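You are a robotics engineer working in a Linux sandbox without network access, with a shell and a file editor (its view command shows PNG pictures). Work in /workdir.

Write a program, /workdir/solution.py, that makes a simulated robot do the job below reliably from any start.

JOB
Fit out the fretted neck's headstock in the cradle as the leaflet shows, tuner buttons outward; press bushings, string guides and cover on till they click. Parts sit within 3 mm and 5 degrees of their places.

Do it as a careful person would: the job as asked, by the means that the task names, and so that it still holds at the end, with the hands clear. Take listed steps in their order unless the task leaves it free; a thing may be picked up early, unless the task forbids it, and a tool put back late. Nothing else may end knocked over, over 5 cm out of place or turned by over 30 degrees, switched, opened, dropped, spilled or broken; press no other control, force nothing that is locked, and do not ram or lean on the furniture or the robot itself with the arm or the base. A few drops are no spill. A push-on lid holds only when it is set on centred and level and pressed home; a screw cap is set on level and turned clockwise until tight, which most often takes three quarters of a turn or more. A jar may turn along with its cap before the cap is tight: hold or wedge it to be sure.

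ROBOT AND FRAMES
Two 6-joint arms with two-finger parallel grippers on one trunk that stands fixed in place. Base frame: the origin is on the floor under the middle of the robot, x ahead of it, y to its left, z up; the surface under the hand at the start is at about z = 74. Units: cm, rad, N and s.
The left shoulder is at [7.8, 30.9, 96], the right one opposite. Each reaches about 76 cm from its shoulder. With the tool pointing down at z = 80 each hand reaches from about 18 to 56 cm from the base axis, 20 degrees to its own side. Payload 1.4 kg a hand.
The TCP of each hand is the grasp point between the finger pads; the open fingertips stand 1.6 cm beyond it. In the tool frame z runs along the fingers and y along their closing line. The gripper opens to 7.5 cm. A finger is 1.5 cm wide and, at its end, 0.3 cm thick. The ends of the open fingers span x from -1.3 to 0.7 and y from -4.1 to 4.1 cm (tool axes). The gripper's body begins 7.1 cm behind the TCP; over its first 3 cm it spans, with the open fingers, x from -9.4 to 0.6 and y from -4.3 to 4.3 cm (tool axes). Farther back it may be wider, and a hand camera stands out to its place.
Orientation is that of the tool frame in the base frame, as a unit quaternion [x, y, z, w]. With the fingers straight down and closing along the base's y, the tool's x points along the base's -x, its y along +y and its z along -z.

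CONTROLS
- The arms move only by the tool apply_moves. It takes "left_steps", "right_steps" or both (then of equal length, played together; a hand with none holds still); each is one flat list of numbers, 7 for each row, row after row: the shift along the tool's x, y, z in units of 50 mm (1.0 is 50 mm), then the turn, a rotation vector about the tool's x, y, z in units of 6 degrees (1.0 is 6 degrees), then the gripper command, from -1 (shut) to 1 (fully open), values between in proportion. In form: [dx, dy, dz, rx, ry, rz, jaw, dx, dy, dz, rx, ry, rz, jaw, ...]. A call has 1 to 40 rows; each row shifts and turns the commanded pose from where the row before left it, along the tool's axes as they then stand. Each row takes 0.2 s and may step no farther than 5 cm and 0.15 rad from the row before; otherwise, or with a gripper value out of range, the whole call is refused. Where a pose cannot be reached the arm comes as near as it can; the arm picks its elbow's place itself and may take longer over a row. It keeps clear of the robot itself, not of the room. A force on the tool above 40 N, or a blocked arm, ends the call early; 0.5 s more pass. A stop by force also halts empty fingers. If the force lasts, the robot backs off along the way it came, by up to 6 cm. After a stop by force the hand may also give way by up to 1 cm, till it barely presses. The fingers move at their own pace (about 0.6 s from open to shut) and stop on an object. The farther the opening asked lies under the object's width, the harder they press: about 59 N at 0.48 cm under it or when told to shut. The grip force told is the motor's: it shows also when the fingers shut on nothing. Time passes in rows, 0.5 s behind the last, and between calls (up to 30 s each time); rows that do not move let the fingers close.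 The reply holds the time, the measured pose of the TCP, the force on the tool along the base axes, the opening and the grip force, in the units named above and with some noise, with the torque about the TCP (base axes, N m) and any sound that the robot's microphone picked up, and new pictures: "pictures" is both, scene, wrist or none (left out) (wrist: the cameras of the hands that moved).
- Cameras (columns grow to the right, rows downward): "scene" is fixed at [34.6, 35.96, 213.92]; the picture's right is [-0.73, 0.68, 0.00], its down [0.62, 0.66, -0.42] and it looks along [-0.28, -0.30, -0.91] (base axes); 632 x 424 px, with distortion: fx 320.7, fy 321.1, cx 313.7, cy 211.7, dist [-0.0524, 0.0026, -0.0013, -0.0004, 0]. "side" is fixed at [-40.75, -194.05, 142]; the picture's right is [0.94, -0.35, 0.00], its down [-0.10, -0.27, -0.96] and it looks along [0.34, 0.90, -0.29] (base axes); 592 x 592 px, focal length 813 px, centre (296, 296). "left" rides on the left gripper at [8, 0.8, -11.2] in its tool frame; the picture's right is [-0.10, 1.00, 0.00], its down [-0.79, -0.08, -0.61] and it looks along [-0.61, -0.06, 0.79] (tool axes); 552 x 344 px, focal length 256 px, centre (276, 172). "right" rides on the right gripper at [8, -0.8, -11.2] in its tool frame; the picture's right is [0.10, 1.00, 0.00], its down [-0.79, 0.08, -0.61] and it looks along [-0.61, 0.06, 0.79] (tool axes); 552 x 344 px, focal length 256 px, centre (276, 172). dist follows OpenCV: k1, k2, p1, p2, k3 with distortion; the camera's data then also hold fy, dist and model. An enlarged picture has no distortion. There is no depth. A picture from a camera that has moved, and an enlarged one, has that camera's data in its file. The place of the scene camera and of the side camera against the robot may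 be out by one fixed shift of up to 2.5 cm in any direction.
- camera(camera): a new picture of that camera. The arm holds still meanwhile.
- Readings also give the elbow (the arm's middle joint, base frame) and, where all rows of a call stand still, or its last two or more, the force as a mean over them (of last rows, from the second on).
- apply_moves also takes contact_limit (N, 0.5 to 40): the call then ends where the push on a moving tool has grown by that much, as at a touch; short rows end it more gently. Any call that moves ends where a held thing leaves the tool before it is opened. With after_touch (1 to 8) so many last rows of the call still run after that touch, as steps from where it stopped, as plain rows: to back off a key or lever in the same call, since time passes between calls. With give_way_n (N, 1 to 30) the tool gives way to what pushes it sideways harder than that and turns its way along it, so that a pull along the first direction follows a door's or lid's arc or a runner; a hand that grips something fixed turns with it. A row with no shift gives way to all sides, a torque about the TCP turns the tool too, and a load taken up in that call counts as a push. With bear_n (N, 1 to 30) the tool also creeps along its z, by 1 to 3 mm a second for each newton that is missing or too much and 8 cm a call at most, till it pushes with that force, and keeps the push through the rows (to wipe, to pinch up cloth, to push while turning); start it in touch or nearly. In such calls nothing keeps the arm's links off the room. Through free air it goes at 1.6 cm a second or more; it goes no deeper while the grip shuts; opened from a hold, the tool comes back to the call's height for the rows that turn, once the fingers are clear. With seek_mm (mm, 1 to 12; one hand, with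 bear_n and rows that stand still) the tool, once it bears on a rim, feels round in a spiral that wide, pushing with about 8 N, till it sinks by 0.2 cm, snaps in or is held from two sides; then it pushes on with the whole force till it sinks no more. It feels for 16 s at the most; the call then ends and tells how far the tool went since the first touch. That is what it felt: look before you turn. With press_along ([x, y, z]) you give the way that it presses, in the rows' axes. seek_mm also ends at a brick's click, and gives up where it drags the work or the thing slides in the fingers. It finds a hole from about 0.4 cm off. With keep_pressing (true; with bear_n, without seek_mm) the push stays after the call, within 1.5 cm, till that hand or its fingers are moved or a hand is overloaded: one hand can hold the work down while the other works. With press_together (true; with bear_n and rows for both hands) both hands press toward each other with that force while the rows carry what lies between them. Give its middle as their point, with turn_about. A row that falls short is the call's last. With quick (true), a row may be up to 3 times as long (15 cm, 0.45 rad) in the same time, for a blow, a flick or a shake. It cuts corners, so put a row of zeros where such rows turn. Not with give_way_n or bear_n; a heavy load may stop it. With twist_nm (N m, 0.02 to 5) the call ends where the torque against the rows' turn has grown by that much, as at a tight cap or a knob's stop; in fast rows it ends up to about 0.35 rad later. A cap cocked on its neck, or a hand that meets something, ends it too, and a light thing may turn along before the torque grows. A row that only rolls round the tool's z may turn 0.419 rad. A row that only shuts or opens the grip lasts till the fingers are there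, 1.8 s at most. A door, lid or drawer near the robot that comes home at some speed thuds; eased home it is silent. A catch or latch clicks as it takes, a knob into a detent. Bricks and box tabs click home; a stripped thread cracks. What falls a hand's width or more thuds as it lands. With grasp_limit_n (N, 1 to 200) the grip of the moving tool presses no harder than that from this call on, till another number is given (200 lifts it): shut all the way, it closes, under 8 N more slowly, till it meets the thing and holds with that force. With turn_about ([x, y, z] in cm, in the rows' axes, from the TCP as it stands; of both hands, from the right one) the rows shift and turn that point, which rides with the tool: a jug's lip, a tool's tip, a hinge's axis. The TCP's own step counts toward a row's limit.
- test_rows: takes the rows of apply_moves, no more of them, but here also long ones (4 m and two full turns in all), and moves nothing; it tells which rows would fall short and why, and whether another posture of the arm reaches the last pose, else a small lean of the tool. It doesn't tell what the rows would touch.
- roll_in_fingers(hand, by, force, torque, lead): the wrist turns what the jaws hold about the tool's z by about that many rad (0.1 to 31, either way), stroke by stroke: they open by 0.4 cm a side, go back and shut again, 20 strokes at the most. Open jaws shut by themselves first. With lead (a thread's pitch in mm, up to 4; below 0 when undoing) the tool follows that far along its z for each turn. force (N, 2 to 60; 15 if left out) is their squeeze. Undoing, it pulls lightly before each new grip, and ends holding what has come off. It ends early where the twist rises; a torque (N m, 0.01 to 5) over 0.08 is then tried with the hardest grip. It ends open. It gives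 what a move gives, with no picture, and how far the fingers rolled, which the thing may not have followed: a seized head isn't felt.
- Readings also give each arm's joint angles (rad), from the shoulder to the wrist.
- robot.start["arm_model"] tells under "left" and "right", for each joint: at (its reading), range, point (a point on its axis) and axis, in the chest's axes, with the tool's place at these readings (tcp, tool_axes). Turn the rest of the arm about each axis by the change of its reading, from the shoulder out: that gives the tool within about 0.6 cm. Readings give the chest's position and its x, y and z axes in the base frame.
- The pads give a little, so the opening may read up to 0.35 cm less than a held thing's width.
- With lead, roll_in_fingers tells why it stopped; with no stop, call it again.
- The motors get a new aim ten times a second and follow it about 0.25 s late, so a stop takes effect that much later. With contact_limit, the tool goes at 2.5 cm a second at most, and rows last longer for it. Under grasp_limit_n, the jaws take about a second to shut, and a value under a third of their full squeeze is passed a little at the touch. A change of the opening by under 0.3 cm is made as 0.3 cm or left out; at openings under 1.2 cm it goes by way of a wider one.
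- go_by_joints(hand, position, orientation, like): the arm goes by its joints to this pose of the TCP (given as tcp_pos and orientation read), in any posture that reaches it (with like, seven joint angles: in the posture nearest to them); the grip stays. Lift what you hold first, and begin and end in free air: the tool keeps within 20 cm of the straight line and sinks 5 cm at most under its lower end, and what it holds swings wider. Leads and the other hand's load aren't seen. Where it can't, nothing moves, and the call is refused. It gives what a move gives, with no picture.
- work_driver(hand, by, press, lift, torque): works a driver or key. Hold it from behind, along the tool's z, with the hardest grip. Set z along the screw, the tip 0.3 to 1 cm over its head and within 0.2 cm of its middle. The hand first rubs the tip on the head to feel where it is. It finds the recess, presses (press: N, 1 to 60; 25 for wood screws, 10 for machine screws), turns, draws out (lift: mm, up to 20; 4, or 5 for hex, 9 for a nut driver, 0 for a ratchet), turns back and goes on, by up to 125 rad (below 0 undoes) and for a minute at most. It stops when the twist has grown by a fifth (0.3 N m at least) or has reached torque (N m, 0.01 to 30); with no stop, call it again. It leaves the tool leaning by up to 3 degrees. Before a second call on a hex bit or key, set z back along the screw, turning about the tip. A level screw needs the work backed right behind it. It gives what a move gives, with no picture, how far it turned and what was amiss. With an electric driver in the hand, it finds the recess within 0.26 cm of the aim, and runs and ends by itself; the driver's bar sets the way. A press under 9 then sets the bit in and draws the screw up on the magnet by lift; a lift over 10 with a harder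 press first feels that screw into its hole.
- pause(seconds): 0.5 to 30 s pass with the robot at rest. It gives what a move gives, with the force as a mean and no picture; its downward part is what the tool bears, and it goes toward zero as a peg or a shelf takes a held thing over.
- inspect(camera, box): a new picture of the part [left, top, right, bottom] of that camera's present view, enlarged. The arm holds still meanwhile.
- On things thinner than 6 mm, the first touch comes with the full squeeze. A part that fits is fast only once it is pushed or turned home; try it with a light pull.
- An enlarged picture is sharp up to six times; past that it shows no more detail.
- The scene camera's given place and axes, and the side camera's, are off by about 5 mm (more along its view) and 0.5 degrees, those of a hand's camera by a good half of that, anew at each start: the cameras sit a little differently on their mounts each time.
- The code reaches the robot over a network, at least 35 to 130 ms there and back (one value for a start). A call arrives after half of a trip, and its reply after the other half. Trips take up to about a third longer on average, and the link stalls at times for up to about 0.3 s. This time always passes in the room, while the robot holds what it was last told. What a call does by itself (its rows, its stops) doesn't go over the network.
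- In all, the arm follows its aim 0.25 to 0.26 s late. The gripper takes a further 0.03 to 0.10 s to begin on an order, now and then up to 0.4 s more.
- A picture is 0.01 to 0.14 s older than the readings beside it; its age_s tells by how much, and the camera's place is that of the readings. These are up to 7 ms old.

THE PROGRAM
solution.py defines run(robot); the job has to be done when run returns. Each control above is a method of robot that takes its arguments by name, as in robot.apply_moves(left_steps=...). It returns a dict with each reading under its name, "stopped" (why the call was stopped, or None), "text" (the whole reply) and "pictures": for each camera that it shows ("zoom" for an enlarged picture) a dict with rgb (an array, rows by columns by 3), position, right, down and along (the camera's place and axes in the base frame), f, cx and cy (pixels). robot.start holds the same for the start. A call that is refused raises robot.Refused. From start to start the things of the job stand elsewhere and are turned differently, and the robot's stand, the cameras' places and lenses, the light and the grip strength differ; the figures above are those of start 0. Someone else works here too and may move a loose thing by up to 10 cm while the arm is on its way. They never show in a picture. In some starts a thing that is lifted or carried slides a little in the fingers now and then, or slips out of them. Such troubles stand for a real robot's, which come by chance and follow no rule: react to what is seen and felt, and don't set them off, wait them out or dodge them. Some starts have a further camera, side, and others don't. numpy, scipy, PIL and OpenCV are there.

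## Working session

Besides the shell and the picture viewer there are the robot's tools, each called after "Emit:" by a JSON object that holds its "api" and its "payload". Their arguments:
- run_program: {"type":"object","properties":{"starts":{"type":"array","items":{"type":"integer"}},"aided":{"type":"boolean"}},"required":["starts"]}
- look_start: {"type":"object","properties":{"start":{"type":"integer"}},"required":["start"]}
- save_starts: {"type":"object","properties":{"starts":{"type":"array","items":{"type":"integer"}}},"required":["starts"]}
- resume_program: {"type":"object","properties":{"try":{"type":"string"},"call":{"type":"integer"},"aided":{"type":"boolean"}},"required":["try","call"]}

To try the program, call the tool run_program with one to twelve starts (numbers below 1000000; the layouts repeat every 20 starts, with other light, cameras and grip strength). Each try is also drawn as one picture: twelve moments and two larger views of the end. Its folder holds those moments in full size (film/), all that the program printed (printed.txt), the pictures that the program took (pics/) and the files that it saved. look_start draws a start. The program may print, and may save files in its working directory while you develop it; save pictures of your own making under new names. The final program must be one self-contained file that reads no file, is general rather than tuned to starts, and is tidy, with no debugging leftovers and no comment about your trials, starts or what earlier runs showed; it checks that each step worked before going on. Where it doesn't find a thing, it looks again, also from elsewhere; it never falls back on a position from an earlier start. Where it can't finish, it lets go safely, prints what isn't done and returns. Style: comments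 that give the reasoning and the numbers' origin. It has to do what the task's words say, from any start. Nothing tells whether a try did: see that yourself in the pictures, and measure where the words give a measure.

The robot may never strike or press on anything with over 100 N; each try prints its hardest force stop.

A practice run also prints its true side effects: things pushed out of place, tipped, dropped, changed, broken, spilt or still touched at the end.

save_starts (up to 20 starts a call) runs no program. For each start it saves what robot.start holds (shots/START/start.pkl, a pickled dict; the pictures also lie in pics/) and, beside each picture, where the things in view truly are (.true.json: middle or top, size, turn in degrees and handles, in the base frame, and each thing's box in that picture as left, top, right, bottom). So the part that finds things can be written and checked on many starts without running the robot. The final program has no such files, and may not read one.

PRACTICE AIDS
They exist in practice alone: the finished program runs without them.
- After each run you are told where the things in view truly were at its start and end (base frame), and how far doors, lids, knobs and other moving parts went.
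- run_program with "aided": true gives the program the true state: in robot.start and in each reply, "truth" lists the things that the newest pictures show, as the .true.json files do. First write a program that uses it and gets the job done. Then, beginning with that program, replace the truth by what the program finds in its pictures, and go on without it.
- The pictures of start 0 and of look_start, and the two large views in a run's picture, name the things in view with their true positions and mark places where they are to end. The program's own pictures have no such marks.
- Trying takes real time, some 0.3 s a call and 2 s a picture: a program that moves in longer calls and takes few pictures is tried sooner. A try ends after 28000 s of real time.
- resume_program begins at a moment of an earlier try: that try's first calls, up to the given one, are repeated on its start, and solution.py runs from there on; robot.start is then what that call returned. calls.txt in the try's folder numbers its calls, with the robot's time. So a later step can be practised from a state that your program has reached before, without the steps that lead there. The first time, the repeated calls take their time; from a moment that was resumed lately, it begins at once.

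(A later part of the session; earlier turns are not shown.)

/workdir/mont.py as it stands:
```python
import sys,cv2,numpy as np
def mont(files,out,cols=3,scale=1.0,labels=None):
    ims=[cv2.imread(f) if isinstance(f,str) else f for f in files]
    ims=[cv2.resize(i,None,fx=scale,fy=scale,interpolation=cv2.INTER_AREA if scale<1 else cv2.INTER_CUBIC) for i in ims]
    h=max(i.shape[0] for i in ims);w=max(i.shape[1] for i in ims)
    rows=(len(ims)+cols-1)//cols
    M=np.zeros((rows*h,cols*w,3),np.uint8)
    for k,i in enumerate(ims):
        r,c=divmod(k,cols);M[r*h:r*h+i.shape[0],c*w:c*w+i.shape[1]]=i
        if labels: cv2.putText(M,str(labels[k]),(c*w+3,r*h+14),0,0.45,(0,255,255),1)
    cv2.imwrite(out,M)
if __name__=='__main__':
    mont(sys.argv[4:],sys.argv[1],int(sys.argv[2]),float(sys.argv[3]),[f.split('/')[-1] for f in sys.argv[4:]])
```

Emit:
{"api": "run_program", "payload": {"starts": [0], "aided": true}}

```text
start 0: the program ran to its end; ended at 3 s after 7 calls; force stops 0; side effects: none; picture: runs/002_start0/film.png
truly, at the start (base frame, cm): fretted neck middle [33.9, -36.1, 75.3], turned -88.0 degrees; machine head middle [33.2, 12.6, 75.9], turned 84.0 degrees; machine head middle [23.9, -0.7, 75.9], turned -11.0 degrees; machine head middle [28.1, 2.1, 75.9], turned 6.0 degrees; machine head middle [28.9, 7.5, 75.9], turned 118.0 degrees; machine head middle [38.9, 12.7, 75.9], turned 175.0 degrees; machine head middle [37.0, 7.5, 75.9], turned -92.0 degrees; slotted bone nut middle [27.6, 16.6, 74.6], turned -170.0 degrees; tuner bushing middle [53.2, 13.9, 76.0], turned 82.0 degrees; tuner bushing middle [33.0, 18.6, 74.6], turned -13.0 degrees; tuner bushing middle [30.5, 26.6, 74.6], turned 153.0 degrees; tuner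 bushing middle [47.9, 18.3, 76.0], turned -47.0 degrees; tuner bushing middle [35.8, -0.4, 74.6], turned -67.0 degrees; tuner bushing middle [38.4, 23.0, 74.6], turned 98.0 degrees; string guide middle [24.0, -15.7, 74.6], turned 45.0 degrees; string guide middle [50.2, 10.1, 74.5], turned -145.0 degrees
truly, at the end (base frame, cm): fretted neck middle [33.9, -36.1, 75.3], turned -88.0 degrees; machine head middle [33.2, 12.6, 75.9], turned 84.0 degrees; machine head middle [23.9, -0.7, 75.9], turned -11.0 degrees; machine head middle [28.1, 2.1, 75.9], turned 6.0 degrees; machine head middle [28.9, 7.5, 75.9], turned 118.0 degrees; machine head middle [38.9, 12.7, 75.9], turned 175.0 degrees; machine head middle [37.0, 7.5, 75.9], turned -92.0 degrees; slotted bone nut middle [27.6, 16.6, 74.6], turned -170.0 degrees; tuner bushing middle [53.2, 13.9, 76.0], turned 82.0 degrees; tuner bushing middle [33.0, 18.6, 74.6], turned -13.0 degrees; tuner bushing middle [47.9, 18.3, 76.0], turned -47.0 degrees; tuner bushing middle [35.8, -0.4, 74.6], turned -67.0 degrees; tuner bushing middle [38.4, 23.0, 74.6], turned 98.0 degrees; string guide middle [24.0, -15.7, 74.6], turned 45.0 degrees; string guide middle [50.2, 10.1, 74.5], turned -145.0 degrees; truss rod cover middle [55.3, 25.2, 74.6], turned 61.0 degrees
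['Refused', 'start']
{'position': array([ -40.75, -194.05,  142.  ]), 'right': array([ 0.9366, -0.3505,  0.    ]), 'down': array([-0.1028, -0.2747, -0.956 ]), 'along': array([ 0.335 ,  0.8954, -0.2933]), 'f': 3320.3, 'cx': -118.4, 'cy': 494.0, 'age_s': 0.027} (592, 592, 3) dict_keys(['stopped', 'text', '4.08 times; it has an f, cx and cy of its own', 'truth', 'pictures'])
time_s: 1.6
left_tcp_pos: [37.46, 11.89, 97.34]
left_orientation: [0.111, 0.966, -0.02, 0.234]
left_contact_force: [6.1, -3.2, 1.3]
left_moment: [0.0, 0.14, -0.12]
left_width: 7.5
left_finger_force: 0.1
left_joint angles: [0.562, 0.096, 0.0, 1.773, 0.827, 1.731, 0.297]
left_elbow: [9.8, 27.59, 122.31]
right_tcp_pos: [29.77, -14.62, 98.81]
right_orientation: [-0.006, 1.0, 0.005, -0.003]
right_contact_force: [0.2, 0.3, 0.9]
right_moment: [-0.03, 0.0, 0.01]
right_width: 7.5
right_finger_force: 0.1
right_joint angles: [0.494, 0.188, 0.0, 1.588, 1.365, 1.559, 0.482]
right_elbow: [12.12, -26.72, 121.89]
chest position: [0.01, 0.01, 95.99]
chest axes: [[1.0, -0.0001, 0.0], [0.0001, 1.0, 0.0], [0.0, 0.0, 1.0]]
{'position': array([ 25.84,  14.99, 103.58]), 'right': array([0.2823, 0.9578, 0.0528]), 'down': array([ 0.3822, -0.1628,  0.9096]), 'along': array([ 0.8799, -0.2366, -0.4121]), 'f': 403.2, 'cx': 277.6, 'cy': 271.3, 'age_s': 0.047} (344, 552, 3)
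time_s: 2.7
left_tcp_pos: [40.91, 12.36, 94.12]
left_orientation: [0.022, 0.938, 0.006, 0.346]
left_contact_force: [4.2, -1.1, 1.3]
left_moment: [0.04, 0.15, -0.07]
left_width: 7.5
left_finger_force: 0.0
left_joint angles: [0.574, 0.079, 0.0, 2.0, 0.44, 1.929, 0.412]
left_elbow: [9.41, 27.79, 122.31]
right_tcp_pos: [29.77, -14.61, 98.81]
right_orientation: [-0.006, 1.0, 0.005, -0.003]
right_contact_force: [-1.4, 0.7, 0.3]
right_moment: [-0.02, -0.03, 0.02]
right_width: 7.5
right_finger_force: 0.0
right_joint angles: [0.494, 0.188, 0.0, 1.588, 1.365, 1.559, 0.482]
right_elbow: [12.12, -26.72, 121.89]
chest position: [0.01, 0.01, 95.99]
chest axes: [[1.0, 0.0, 0.0], [0.0, 1.0, 0.0], [0.0, 0.0, 1.0]]
```

```bash
cd /workdir; ls -R runs/002_start0; cat runs/002_start0/calls.txt; cd runs/002_start0; python3 ../../mont.py ../../v/a.png 2 1.6 l0.png l1.png l2.png l3.png
```

```text
runs/002_start0:
calls.txt
film
film.png
l0.png
l1.png
l2.png
l3.png
leaf_side.png
pics
printed.txt
solution.py

runs/002_start0/film:
00_0s.png
01_0s.png
02_0s.png
03_0s.png
04_0s.png
05_0s.png
06_3s.png
07_3s.png
08_3s.png
09_3s.png
10_3s.png
11_3s.png

runs/002_start0/pics:
000_left.json
000_left.png
000_right.json
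000_right.png
000_scene.json
000_scene.png
000_side.json
000_side.png
001_zoom.json
001_zoom.png
003_left.json
003_left.png
004_zoom.json
004_zoom.png
006_left.json
006_left.png
007_zoom.json
007_zoom.png
1 0.1 s inspect
2 1.6 s go_by_joints
3 1.6 s camera
4 1.8 s inspect
5 2.7 s go_by_joints
6 2.8 s camera
7 2.9 s inspect
```

View /workdir/v/a.png

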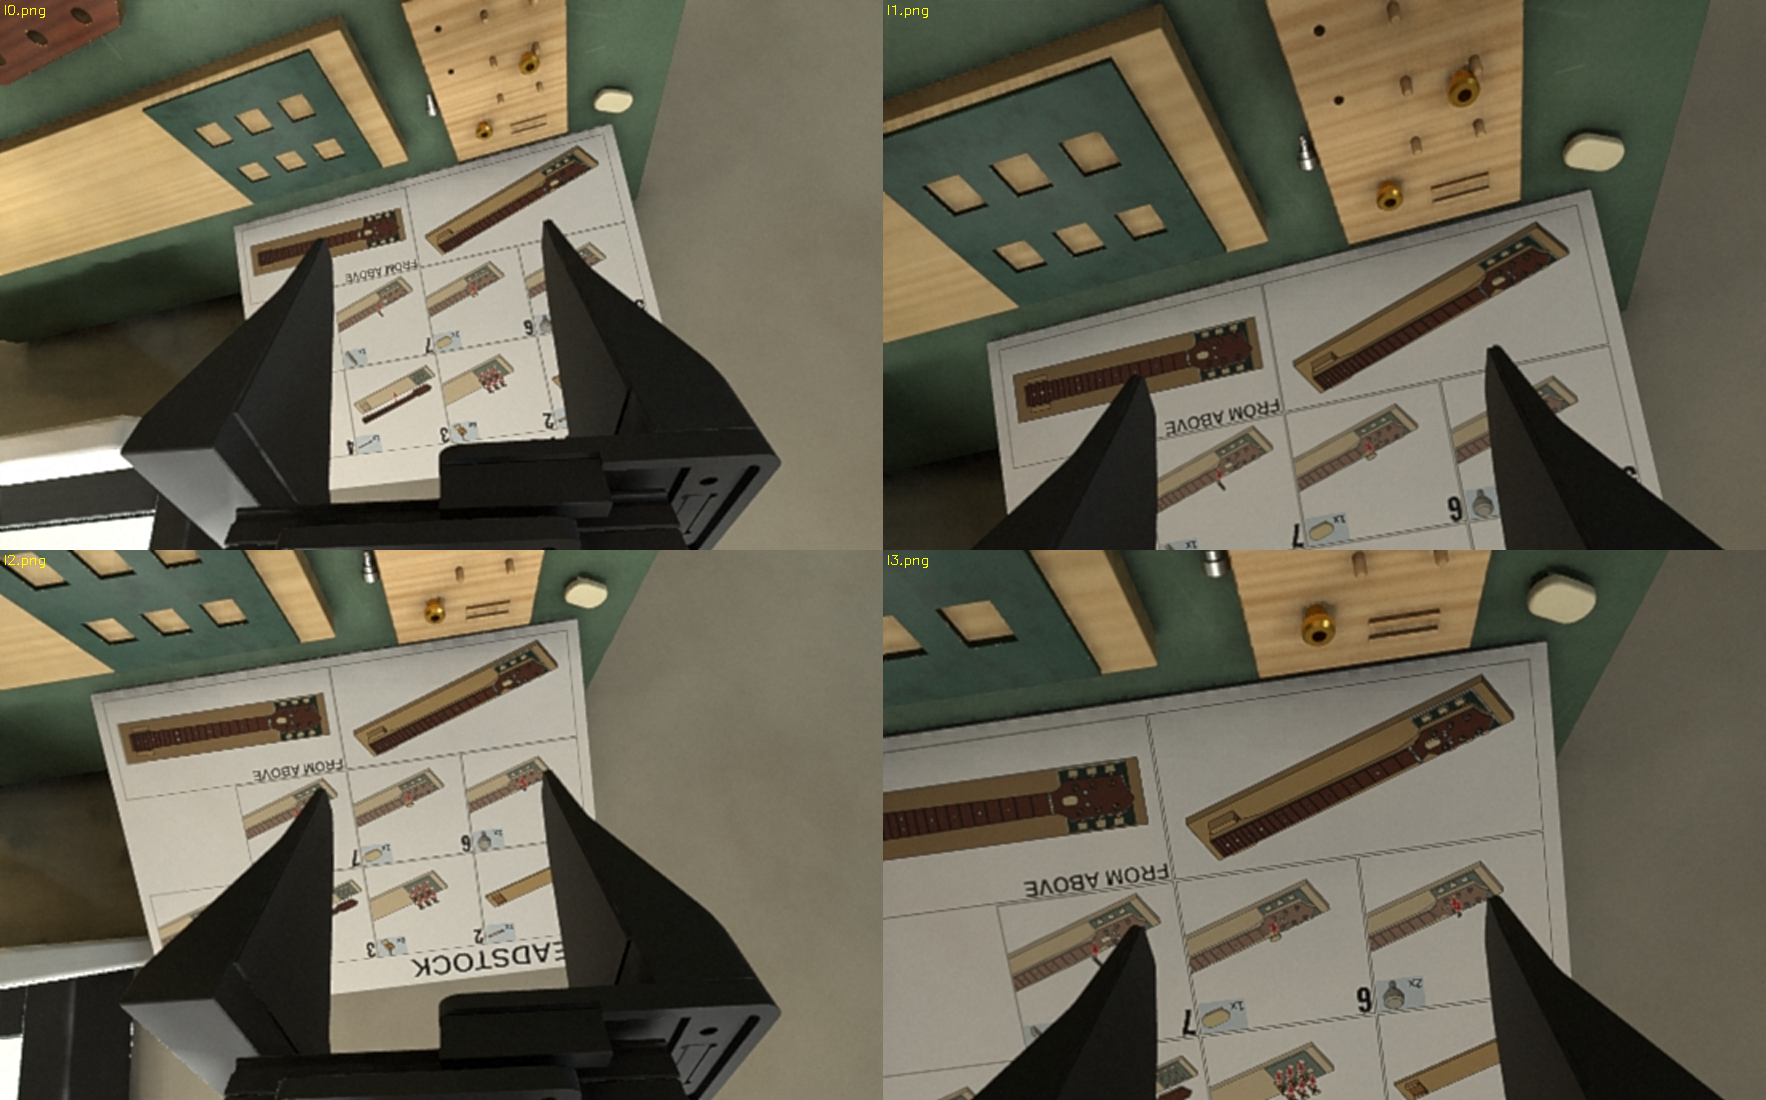

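```bash
cd /workdir; cat > solution.py <<'E'
import numpy as np, cv2, pickle
from scipy.spatial.transform import Rotation as R
def save(name,p):
    cv2.imwrite(name+'.png',p['rgb'][:,:,::-1])
def run(robot):
    def pose(yaw,pitch):
        M=np.diag([-1.,1,-1])
        return (R.from_euler('z',yaw,degrees=True)*R.from_euler('y',-pitch,degrees=True)*R.from_matrix(M)).as_quat().tolist()
    r=robot.go_by_joints(hand='left',position=[42,12,104],orientation=pose(0,70)); print(r['text'][:120])
    r=robot.camera(camera='left'); save('l0',r['pictures']['left'])
    k=0
    for y in (10,70,130):
      for x in (130,215,300):
        r=robot.inspect(camera='left',box=[x,y,x+110,y+69]); save('t%d'%k,r['pictures']['zoom']);k+=1
E
```

```text
(no output)
```

Emit:
{"api": "run_program", "payload": {"starts": [0]}}

```text
start 0: the program ran to its end; ended at 2 s after 11 calls; force stops 0; side effects: none; picture: runs/003_start0/film.png
truly, at the start (base frame, cm): fretted neck middle [33.9, -36.1, 75.3], turned -88.0 degrees; machine head middle [33.2, 12.6, 75.9], turned 84.0 degrees; machine head middle [23.9, -0.7, 75.9], turned -11.0 degrees; machine head middle [28.1, 2.1, 75.9], turned 6.0 degrees; machine head middle [28.9, 7.5, 75.9], turned 118.0 degrees; machine head middle [38.9, 12.7, 75.9], turned 175.0 degrees; machine head middle [37.0, 7.5, 75.9], turned -92.0 degrees; slotted bone nut middle [27.6, 16.6, 74.6], turned -170.0 degrees; tuner bushing middle [53.2, 13.9, 76.0], turned 82.0 degrees; tuner bushing middle [33.0, 18.6, 74.6], turned -13.0 degrees; tuner bushing middle [30.5, 26.6, 74.6], turned 153.0 degrees; tuner bushing middle [47.9, 18.3, 76.0], turned -47.0 degrees; tuner bushing middle [35.8, -0.4, 74.6], turned -67.0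 degrees; tuner bushing middle [38.4, 23.0, 74.6], turned 98.0 degrees; string guide middle [24.0, -15.7, 74.6], turned 45.0 degrees; string guide middle [50.2, 10.1, 74.5], turned -145.0 degrees
truly, at the end (base frame, cm): fretted neck middle [33.9, -36.1, 75.3], turned -88.0 degrees; machine head middle [33.2, 12.6, 75.9], turned 84.0 degrees; machine head middle [23.9, -0.7, 75.9], turned -11.0 degrees; machine head middle [28.1, 2.1, 75.9], turned 6.0 degrees; machine head middle [28.9, 7.5, 75.9], turned 118.0 degrees; machine head middle [38.9, 12.7, 75.9], turned 175.0 degrees; machine head middle [37.0, 7.5, 75.9], turned -92.0 degrees; slotted bone nut middle [27.6, 16.6, 74.6], turned -170.0 degrees; tuner bushing middle [33.0, 18.6, 74.6], turned -13.0 degrees; tuner bushing middle [47.9, 18.3, 76.0], turned -47.0 degrees; tuner bushing middle [35.8, -0.4, 74.6], turned -67.0 degrees; tuner bushing middle [38.4, 23.0, 74.6], turned 98.0 degrees; string guide middle [24.0, -15.7, 74.6], turned 45.0 degrees; string guide middle [50.2, 10.1, 74.5], turned -145.0 degrees; truss rod cover middle [55.3, 25.2, 74.6], turned 61.0 degrees; bushing block middle [49.2, 16.0, 75.1], turned -90.0 degrees
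time_s: 1.5
left_tcp_pos: [41.75, 11.73, 103.15]
left_orientation: [0.034, 0.833, 0.007, 0.552]
left_contact_force: [4.9
```

```bash
cd /workdir; cd runs/003_start0; python3 - <<'E'
import sys; sys.path.insert(0,'/workdir')
from mont import mont
import cv2
ims=[cv2.imread(f't{k}.png')[::-1,::-1] for k in range(8,-1,-1)]
mont(ims+[cv2.imread('l0.png')[::-1,::-1]],'/workdir/v/a.png',3,1.0)
E
```

```text
(no output)
```

View /workdir/v/a.png

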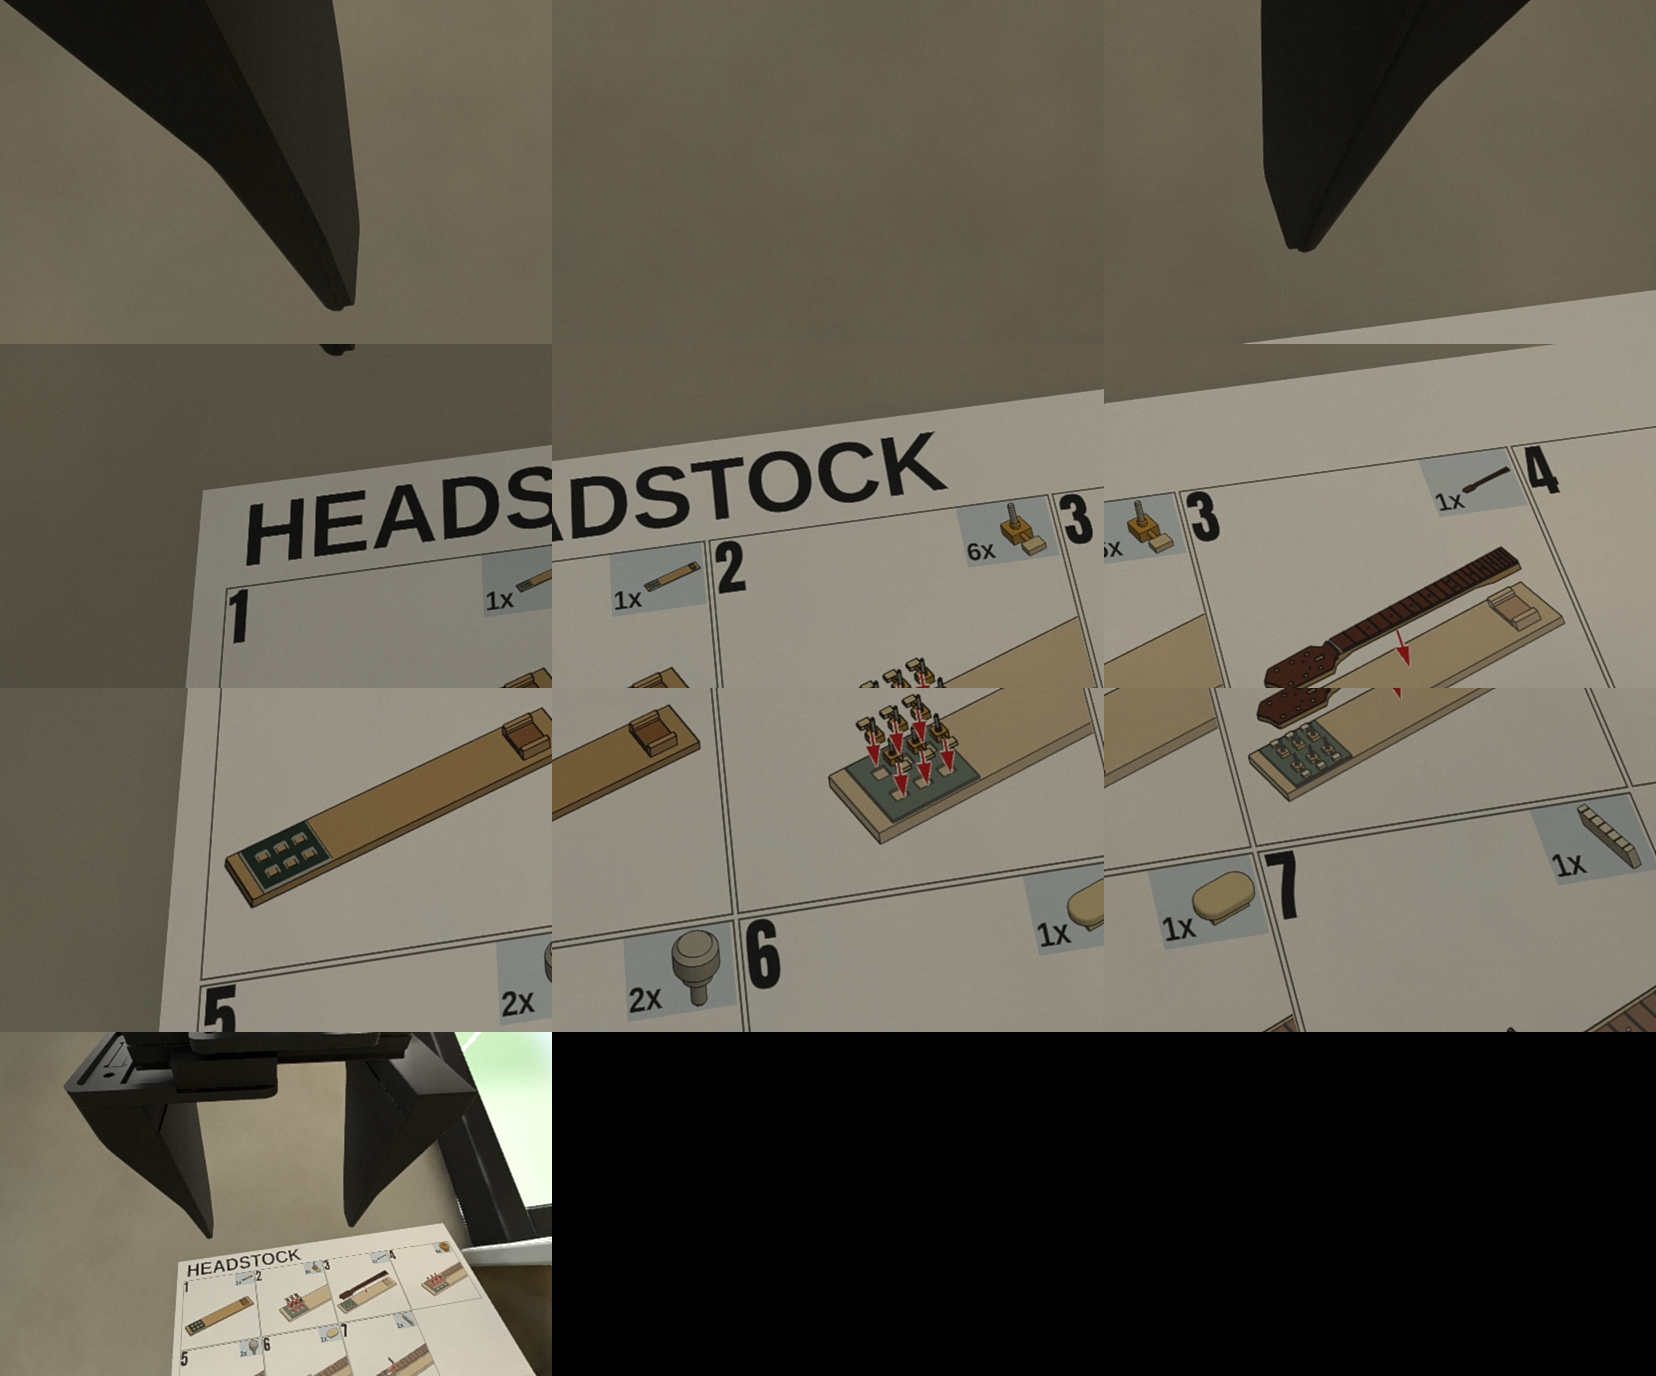

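```bash
cd /workdir; cat > solution.py <<'E'
import numpy as np, cv2, pickle
from scipy.spatial.transform import Rotation as R
def save(name,p):
    cv2.imwrite(name+'.png',p['rgb'][:,:,::-1])
def run(robot):
    def pose(yaw,pitch):
        M=np.diag([-1.,1,-1])
        return (R.from_euler('z',yaw,degrees=True)*R.from_euler('y',-pitch,degrees=True)*R.from_matrix(M)).as_quat().tolist()
    r=robot.go_by_joints(hand='left',position=[50,6,97],orientation=pose(-8,58)); print(r['text'][:120])
    r=robot.camera(camera='left'); save('l0',r['pictures']['left'])
    k=0
    for y in (0,75):
      for x in (100,210,320):
        r=robot.inspect(camera='left',box=[x,y,x+130,y+81]); save('t%d'%k,r['pictures']['zoom']);k+=1
E
```

```text
(no output)
```

Emit:
{"api": "run_program", "payload": {"starts": [0], "aided": true}}

```text
start 0: the program ran to its end; ended at 2 s after 8 calls; force stops 0; side effects: none; picture: runs/004_start0/film.png
truly, at the start (base frame, cm): fretted neck middle [33.9, -36.1, 75.3], turned -88.0 degrees; machine head middle [33.2, 12.6, 75.9], turned 84.0 degrees; machine head middle [23.9, -0.7, 75.9], turned -11.0 degrees; machine head middle [28.1, 2.1, 75.9], turned 6.0 degrees; machine head middle [28.9, 7.5, 75.9], turned 118.0 degrees; machine head middle [38.9, 12.7, 75.9], turned 175.0 degrees; machine head middle [37.0, 7.5, 75.9], turned -92.0 degrees; slotted bone nut middle [27.6, 16.6, 74.6], turned -170.0 degrees; tuner bushing middle [53.2, 13.9, 76.0], turned 82.0 degrees; tuner bushing middle [33.0, 18.6, 74.6], turned -13.0 degrees; tuner bushing middle [30.5, 26.6, 74.6], turned 153.0 degrees; tuner bushing middle [47.9, 18.3, 76.0], turned -47.0 degrees; tuner bushing middle [35.8, -0.4, 74.6], turned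 -67.0 degrees; tuner bushing middle [38.4, 23.0, 74.6], turned 98.0 degrees; string guide middle [24.0, -15.7, 74.6], turned 45.0 degrees; string guide middle [50.2, 10.1, 74.5], turned -145.0 degrees
truly, at the end (base frame, cm): fretted neck middle [33.9, -36.1, 75.3], turned -88.0 degrees; machine head middle [33.2, 12.6, 75.9], turned 84.0 degrees; machine head middle [23.9, -0.7, 75.9], turned -11.0 degrees; machine head middle [28.1, 2.1, 75.9], turned 6.0 degrees; machine head middle [28.9, 7.5, 75.9], turned 118.0 degrees; machine head middle [38.9, 12.7, 75.9], turned 175.0 degrees; machine head middle [37.0, 7.5, 75.9], turned -92.0 degrees; slotted bone nut middle [27.6, 16.6, 74.6], turned -170.0 degrees; tuner bushing middle [53.2, 13.9, 76.0], turned 82.0 degrees; tuner bushing middle [33.0, 18.6, 74.6], turned -13.0 degrees; tuner bushing middle [47.9, 18.3, 76.0], turned -47.0 degrees; tuner bushing middle [35.8, -0.4, 74.6], turned -67.0 degrees; tuner bushing middle [38.4, 23.0, 74.6], turned 98.0 degrees; string guide middle [24.0, -15.7, 74.6], turned 45.0 degrees; string guide middle [50.2, 10.1, 74.5], turned -145.0 degrees; truss rod cover middle [55.3, 25.2, 74.6], turned 61.0 degrees
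time_s: 1.5
left_tcp_pos: [49.18, 5.53, 97.6]
left_orientation: [0.092, 0.876, -0.041, 0.471]
left_contact_force: [0.6,
```

```bash
cd /workdir; cd runs/004_start0; python3 - <<'E'
import sys; sys.path.insert(0,'/workdir')
from mont import mont
import cv2
ims=[cv2.convertScaleAbs(cv2.imread(f't{k}.png')[::-1,::-1],alpha=1.4) for k in range(5,-1,-1)]
mont(ims+[cv2.imread('l0.png')[::-1,::-1]],'/workdir/v/a.png',3,1.0)
E
```

```text
(no output)
```

View /workdir/v/a.png

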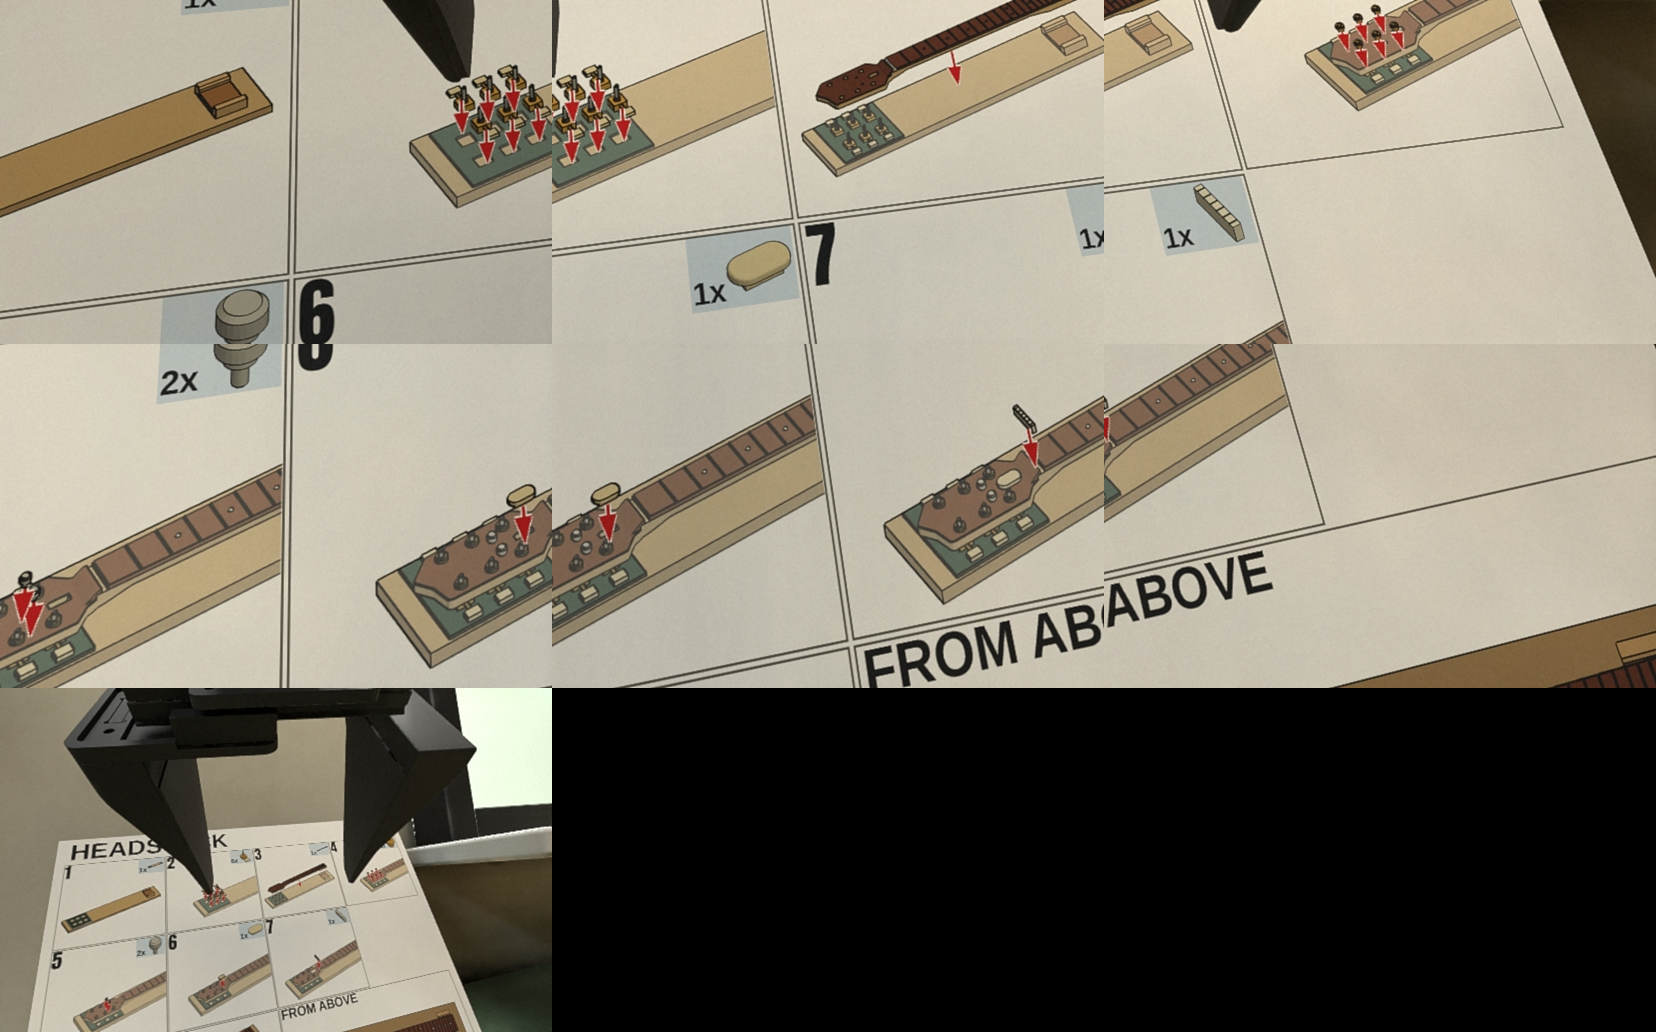

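View /workdir/runs/004_start0/film.png

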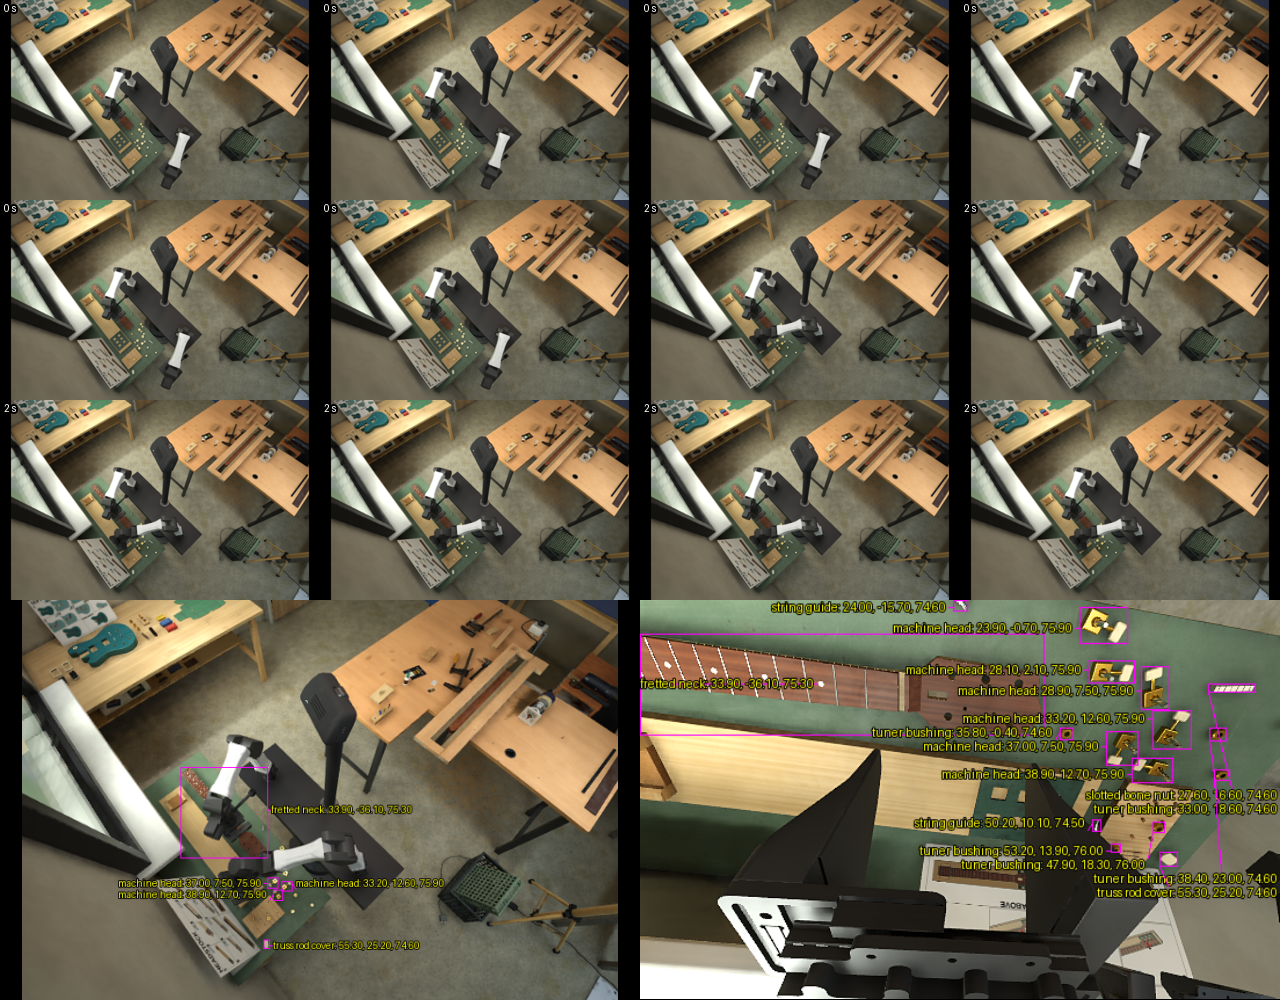

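```bash
cd /workdir; cat > lay.py <<'E'
import json,glob,pickle,numpy as np
import matplotlib
E
python3 -c "import matplotlib" ; python3 -c "import mujoco"; python3 -c "import torch"; python3 -c "import sklearn"; python3 -c "import numba"; which gcc g++ cc; pip list 2>/dev/null; cat > lay.py <<'E'
import json,glob,pickle,numpy as np
for s in range(20):
    T={}
    for f in glob.glob(f'shots/{s}/pics/*.true.json'):
        for x in json.load(open(f))['things']:
            T[(x['name'],tuple(x['centre']))]=x
    print('==',s,end=' ')
    for (n,c),x in T.items():
        if n in('fretted neck','neck cradle','bushing block') : print(n.split()[-1],c,x['yaw'],x['size'] if n=='bushing block' else '',end='; ')
    sm=[x for (n,c),x in T.items() if n not in('fretted neck','neck cradle','bushing block')]
    C=np.array([x['centre'] for x in sm])
    print('N',len(sm),'x',C[:,0].min(),C[:,0].max(),'y',C[:,1].min(),C[:,1].max())
    print('      odd:',[(x['name'].split()[-1],x['tilt'],x['centre'][2]) for x in sm if (x['tilt']!=(90 if x['name']=='string guide' else 0)) or (x['centre'][2]>75 and x['name']!='machine head') or (x['name']=='machine head' and x['centre'][2]!=75.9)])
E
python3 lay.py
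```

```text
== 0 neck (33.9, -36.1, 75.3) -88.0 ; N 15 x 23.9 53.2 y -15.7 26.6
      odd: [('bushing', 0, 76.0), ('bushing', 0, 76.0), ('guide', 69, 74.5)]
== 1 neck (44.5, -25.0, 75.3) -89.0 ; N 15 x 34.9 65.0 y -2.6 37.1
      odd: [('nut', 0, 76.0), ('bushing', 0, 76.0)]
== 2 neck (39.0, -32.3, 75.3) -89.0 ; cradle (57.8, -23.0, 76.2) -90.0 ; N 14 x 33.7 65.5 y 6.6 31.7
      odd: [('bushing', 69, 74.6)]
== 3 neck (37.0, -34.5, 75.3) -90.0 ; N 15 x 28.7 58.5 y -5.9 26.5
      odd: [('nut', 0, 76.0), ('bushing', 0, 76.0)]
== 4 neck (43.0, -30.9, 75.3) -89.0 ; N 15 x 36.6 66.3 y 5.6 33.7
      odd: [('bushing', 0, 76.0), ('bushing', 70, 74.6)]
== 5 neck (25.8, -31.1, 75.3) -89.0 ; N 15 x 20.7 48.1 y -5.0 33.5
      odd: [('nut', 0, 76.0)]
== 6 neck (31.9, -40.8, 75.3) -85.0 ; N 15 x 24.9 55.6 y -0.2 28.6
      odd: [('nut', 0, 76.0), ('bushing', 0, 76.0)]
== 7 neck (27.8, -42.4, 75.3) -94.0 ; N 15 x 20.2 49.4 y -6.8 23.7
      odd: [('nut', 0, 76.0)]
== 8 neck (33.6, -29.9, 75.3) -88.0 ; N 15 x 23.5 51.1 y -2.6 30.5
      odd: [('bushing', 0, 76.0)]
== 9 neck (34.2, -29.5, 75.3) -88.0 ; N 15 x 24.4 55.0 y -2.7 36.2
      odd: [('bushing', 0, 76.0), ('bushing', 0, 76.0)]
== 10 neck (36.1, -29.5, 75.2) -90.0 ; N 15 x 28.7 57.9 y 2.1 33.9
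      odd: []
== 11 neck (25.1, -30.9, 75.3) -87.0 ; block (44.2, 21.0, 75.1) -90.0 [10.4, 15.6, 2.3]; N 14 x 20.2 50.4 y 3.8 30.8
      odd: [('bushing', 0, 76.0)]
== 12 neck (35.8, -41.0, 75.3) -91.0 ; N 15 x 32.4 58.1 y -4.6 28.2
      odd: []
== 13 neck (44.3, -30.0, 75.3) -88.0 ; N 15 x 34.6 62.9 y 8.3 38.4
      odd: []
== 14 neck (38.7, -21.7, 75.3) -89.0 ; N 15 x 30.2 58.6 y 16.5 42.4
      odd: []
== 15 neck (32.0, -24.5, 75.3) -90.0 ; block (49.2, 26.0, 75.1) -90.0 [10.4, 15.6, 2.3]; N 14 x 25.7 55.2 y -5.0 38.2
      odd: [('bushing', 0, 76.0), ('bushing', 0, 76.0), ('cover', 0, 76.0)]
== 16 neck (43.3, -26.2, 75.3) -94.0 ; N 15 x 33.8 61.7 y 10.4 38.5
      odd: [('bushing', 0, 76.0), ('bushing', 0, 76.0)]
== 17 neck (39.1, -41.1, 75.2) -93.0 ; N 15 x 30.1 59.6 y -15.7 21.6
      odd: [('bushing', 0, 76.0), ('bushing', 0, 76.0)]
== 18 neck (40.0, -31.3, 75.3) -89.0 ; N 15 x 28.7 56.9 y -13.2 30.9
      odd: [('bushing', 90, 74.7)]
== 19 neck (43.6, -36.4, 75.3) -91.0 ; cradle (57.8, -23.0, 76.2) -90.0 ; N 14 x 34.0 64.7 y -3.4 33.2
      odd: [('nut', 0, 76.0)]Traceback (most recent call last):
  File "<string>", line 1, in <module>
    import matplotlib
ModuleNotFoundError: No module named 'matplotlib'
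Traceback (most recent call last):
  File "<string>", line 1, in <module>
    import torch
ModuleNotFoundError: No module named 'torch'
Traceback (most recent call last):
  File "<string>", line 1, in <module>
    import sklearn
ModuleNotFoundError: No module named 'sklearn'
Traceback (most recent call last):
  File "<string>", line 1, in <module>
    import numba
ModuleNotFoundError: No module named 'numba'
which: no gcc in (/usr/local/sbin:/usr/local/bin:/usr/sbin:/usr/bin:/sbin:/bin)
which: no g++ in (/usr/local/sbin:/usr/local/bin:/usr/sbin:/usr/bin:/sbin:/bin)
which: no cc in (/usr/local/sbin:/usr/local/bin:/usr/sbin:/usr/bin:/sbin:/bin)
```

```bash
cd /workdir; cat > solution.py <<'E'
import numpy as np, cv2, pickle, json
from scipy.spatial.transform import Rotation as R
def run(robot):
    def pose(yaw,pitch):
        M=np.diag([-1.,1,-1])
        return (R.from_euler('z',yaw,degrees=True)*R.from_euler('y',-pitch,degrees=True)*R.from_matrix(M))
    def look(hand,P,yaw,pitch,dist,name,zs=(3,)):
        # put point P on the ray through pixel row ~70
        Rm=pose(yaw,pitch).as_matrix()
        d=np.array([-0.61,0,0.79])+ (-0.42)*np.array([-0.79,0,-0.61]); d/=np.linalg.norm(d)
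        t=np.array(P)-Rm@(np.array([8,0.8 if hand=='left' else -0.8,-11.2])+dist*d)
        try: r=robot.go_by_joints(hand=hand,position=t.tolist(),orientation=pose(yaw,pitch).as_quat().tolist())
        except robot.Refused as e:
            print(name,'refused',t,str(e)[:200]);return
        r=robot.camera(camera=hand);p=r['pictures'][hand]
        cv2.imwrite(name+'.png',p['rgb'][:,:,::-1])
        v=np.array(P)-p['position'];u=np.array([v@p['right'],v@p['down']])/(v@p['along'])*p['f']+[p['cx'],p['cy']]
        print(name,np.round(t,1),np.round(u))
        for z in zs:
            w,h=276/z,172/z
            x=np.clip(u[0],w,552-w);y=np.clip(u[1],h,344-h)
            r=robot.inspect(camera=hand,box=[x-w,y-h,x+w,y+h]);cv2.imwrite(name+'_z%d.png'%z,r['pictures']['zoom']['rgb'][:,:,::-1])
    look('right',[34,-10,75.5],0,-12,24,'head_top',(2,))
    look('right',[34,-10,75.5],0,35,24,'head_side',(2,))
    look('right',[24,-15.7,74.6],45,0,16,'guide',(4,))
    look('right',[33,-62,75.5],-40,0,24,'heel',(2,))
    look('right',[46,-58,77],-40,10,24,'saddle',(2,))
    look('right',[46,-58,77],0,25,24,'saddle2',(2,))
    robot.go_by_joints(hand='right',position=[30,-30,100],orientation=pose(0,0).as_quat().tolist())
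    look('left',[47,-2,76],-30,0,24,'pockets',(2,))
    look('left',[49,16,76],-10,-5,26,'block',(2,))
    look('left',[33.2,12.6,75.5],-30,-10,19,'mh_top',(3,))
    look('left',[38.9,12.7,75.5],-20,45,24,'mh_side',(4,))
    look('left',[38.4,23,74.6],0,50,24,'bush_side',(5,))
    look('left',[55.3,25.2,74.6],0,55,24,'cover_side',(5,))
    look('left',[27.6,16.6,74.6],-30,10,18,'nut',(3,))
E
```

```text
(no output)
```

Emit:
{"api": "run_program", "payload": {"starts": [0], "aided": true}}

```text
start 0: the program ran to its end; ended at 16 s after 34 calls; force stops 1, the hardest at 40 N; side effects: none; picture: runs/005_start0/film.png
truly, at the start (base frame, cm): fretted neck middle [33.9, -36.1, 75.3], turned -88.0 degrees; machine head middle [33.2, 12.6, 75.9], turned 84.0 degrees; machine head middle [23.9, -0.7, 75.9], turned -11.0 degrees; machine head middle [28.1, 2.1, 75.9], turned 6.0 degrees; machine head middle [28.9, 7.5, 75.9], turned 118.0 degrees; machine head middle [38.9, 12.7, 75.9], turned 175.0 degrees; machine head middle [37.0, 7.5, 75.9], turned -92.0 degrees; slotted bone nut middle [27.6, 16.6, 74.6], turned -170.0 degrees; tuner bushing middle [53.2, 13.9, 76.0], turned 82.0 degrees; tuner bushing middle [33.0, 18.6, 74.6], turned -13.0 degrees; tuner bushing middle [30.5, 26.6, 74.6], turned 153.0 degrees; tuner bushing middle [47.9, 18.3, 76.0], turned -47.0 degrees; tuner bushing middle [35.8, -0.4, 74.6], turned -67.0 degrees; tuner bushing middle [38.4, 23.0, 74.6], turned 98.0 degrees; string guide middle [24.0, -15.7, 74.6], turned 45.0 degrees; string guide middle [50.2, 10.1, 74.5], turned -145.0 degrees
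truly, at the end (base frame, cm): fretted neck middle [33.9, -36.1, 75.3], turned -88.0 degrees; machine head middle [33.2, 12.6, 75.9], turned 84.0 degrees; machine head middle [23.9, -0.7, 75.9], turned -11.0 degrees; machine head middle [28.1, 2.1, 75.9], turned 6.0 degrees; machine head middle [28.9, 7.5, 75.9], turned 118.0 degrees; machine head middle [38.9, 12.7, 75.9], turned 175.0 degrees; machine head middle [37.0, 7.5, 75.9], turned -92.0 degrees; slotted bone nut middle [27.6, 16.6, 74.6], turned -170.0 degrees; tuner bushing middle [53.2, 13.9, 76.0], turned 82.0 degrees; tuner bushing middle [33.0, 18.6, 74.6], turned -13.0 degrees; tuner bushing middle [30.5, 26.6, 74.6], turned 153.0 degrees; tuner bushing middle [47.9, 18.3, 76.0], turned -47.0 degrees; tuner bushing middle [35.8, -0.4, 74.6], turned -67.0 degrees; tuner bushing middle [38.4, 23.0, 74.6], turned 98.0 degrees; string guide middle [24.0, -15.7, 74.6], turned 45.0 degrees; string guide middle [50.2, 10.1, 74.5], turned -145.0 degrees
head_top [38.3 -9.2 86.9] [271.  69.]
head_side [28.6 -9.2 86.4] [272.  79.]
guide [ 26.2 -12.4  78.9] [271.  67.]
heel [ 34.9 -62.6  87.5] [-317. -197.]
saddle [ 46.3 -57.2  89.1] [-70. 112.]
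saddle2 [ 42.6 -57.2  88.6] [275.  85.]
pockets refused [48.18688784 -3.60901045 87.99397479] it found no way there; nothing moved
block refused [51.34988377 14.7733108  89.75890315] it found no way there; nothing moved
mh_top [36.5  9.8 82. ] [285.  76.]
mh_side [31.9 14.4 85.3] [284.  78.]
bush_side refused [30.38991358 22.2        83.71326309] it found no way there; nothing moved
cover_side [46.5 24.4 83. ] [279.  82.]
nut [29.1 14.8 81.3] [281.  68.]
```

```bash
cd /workdir/runs/005_start0; python3 ../../mont.py ../../v/a.png 3 1.15 *_z*.png
```

```text
(no output)
```

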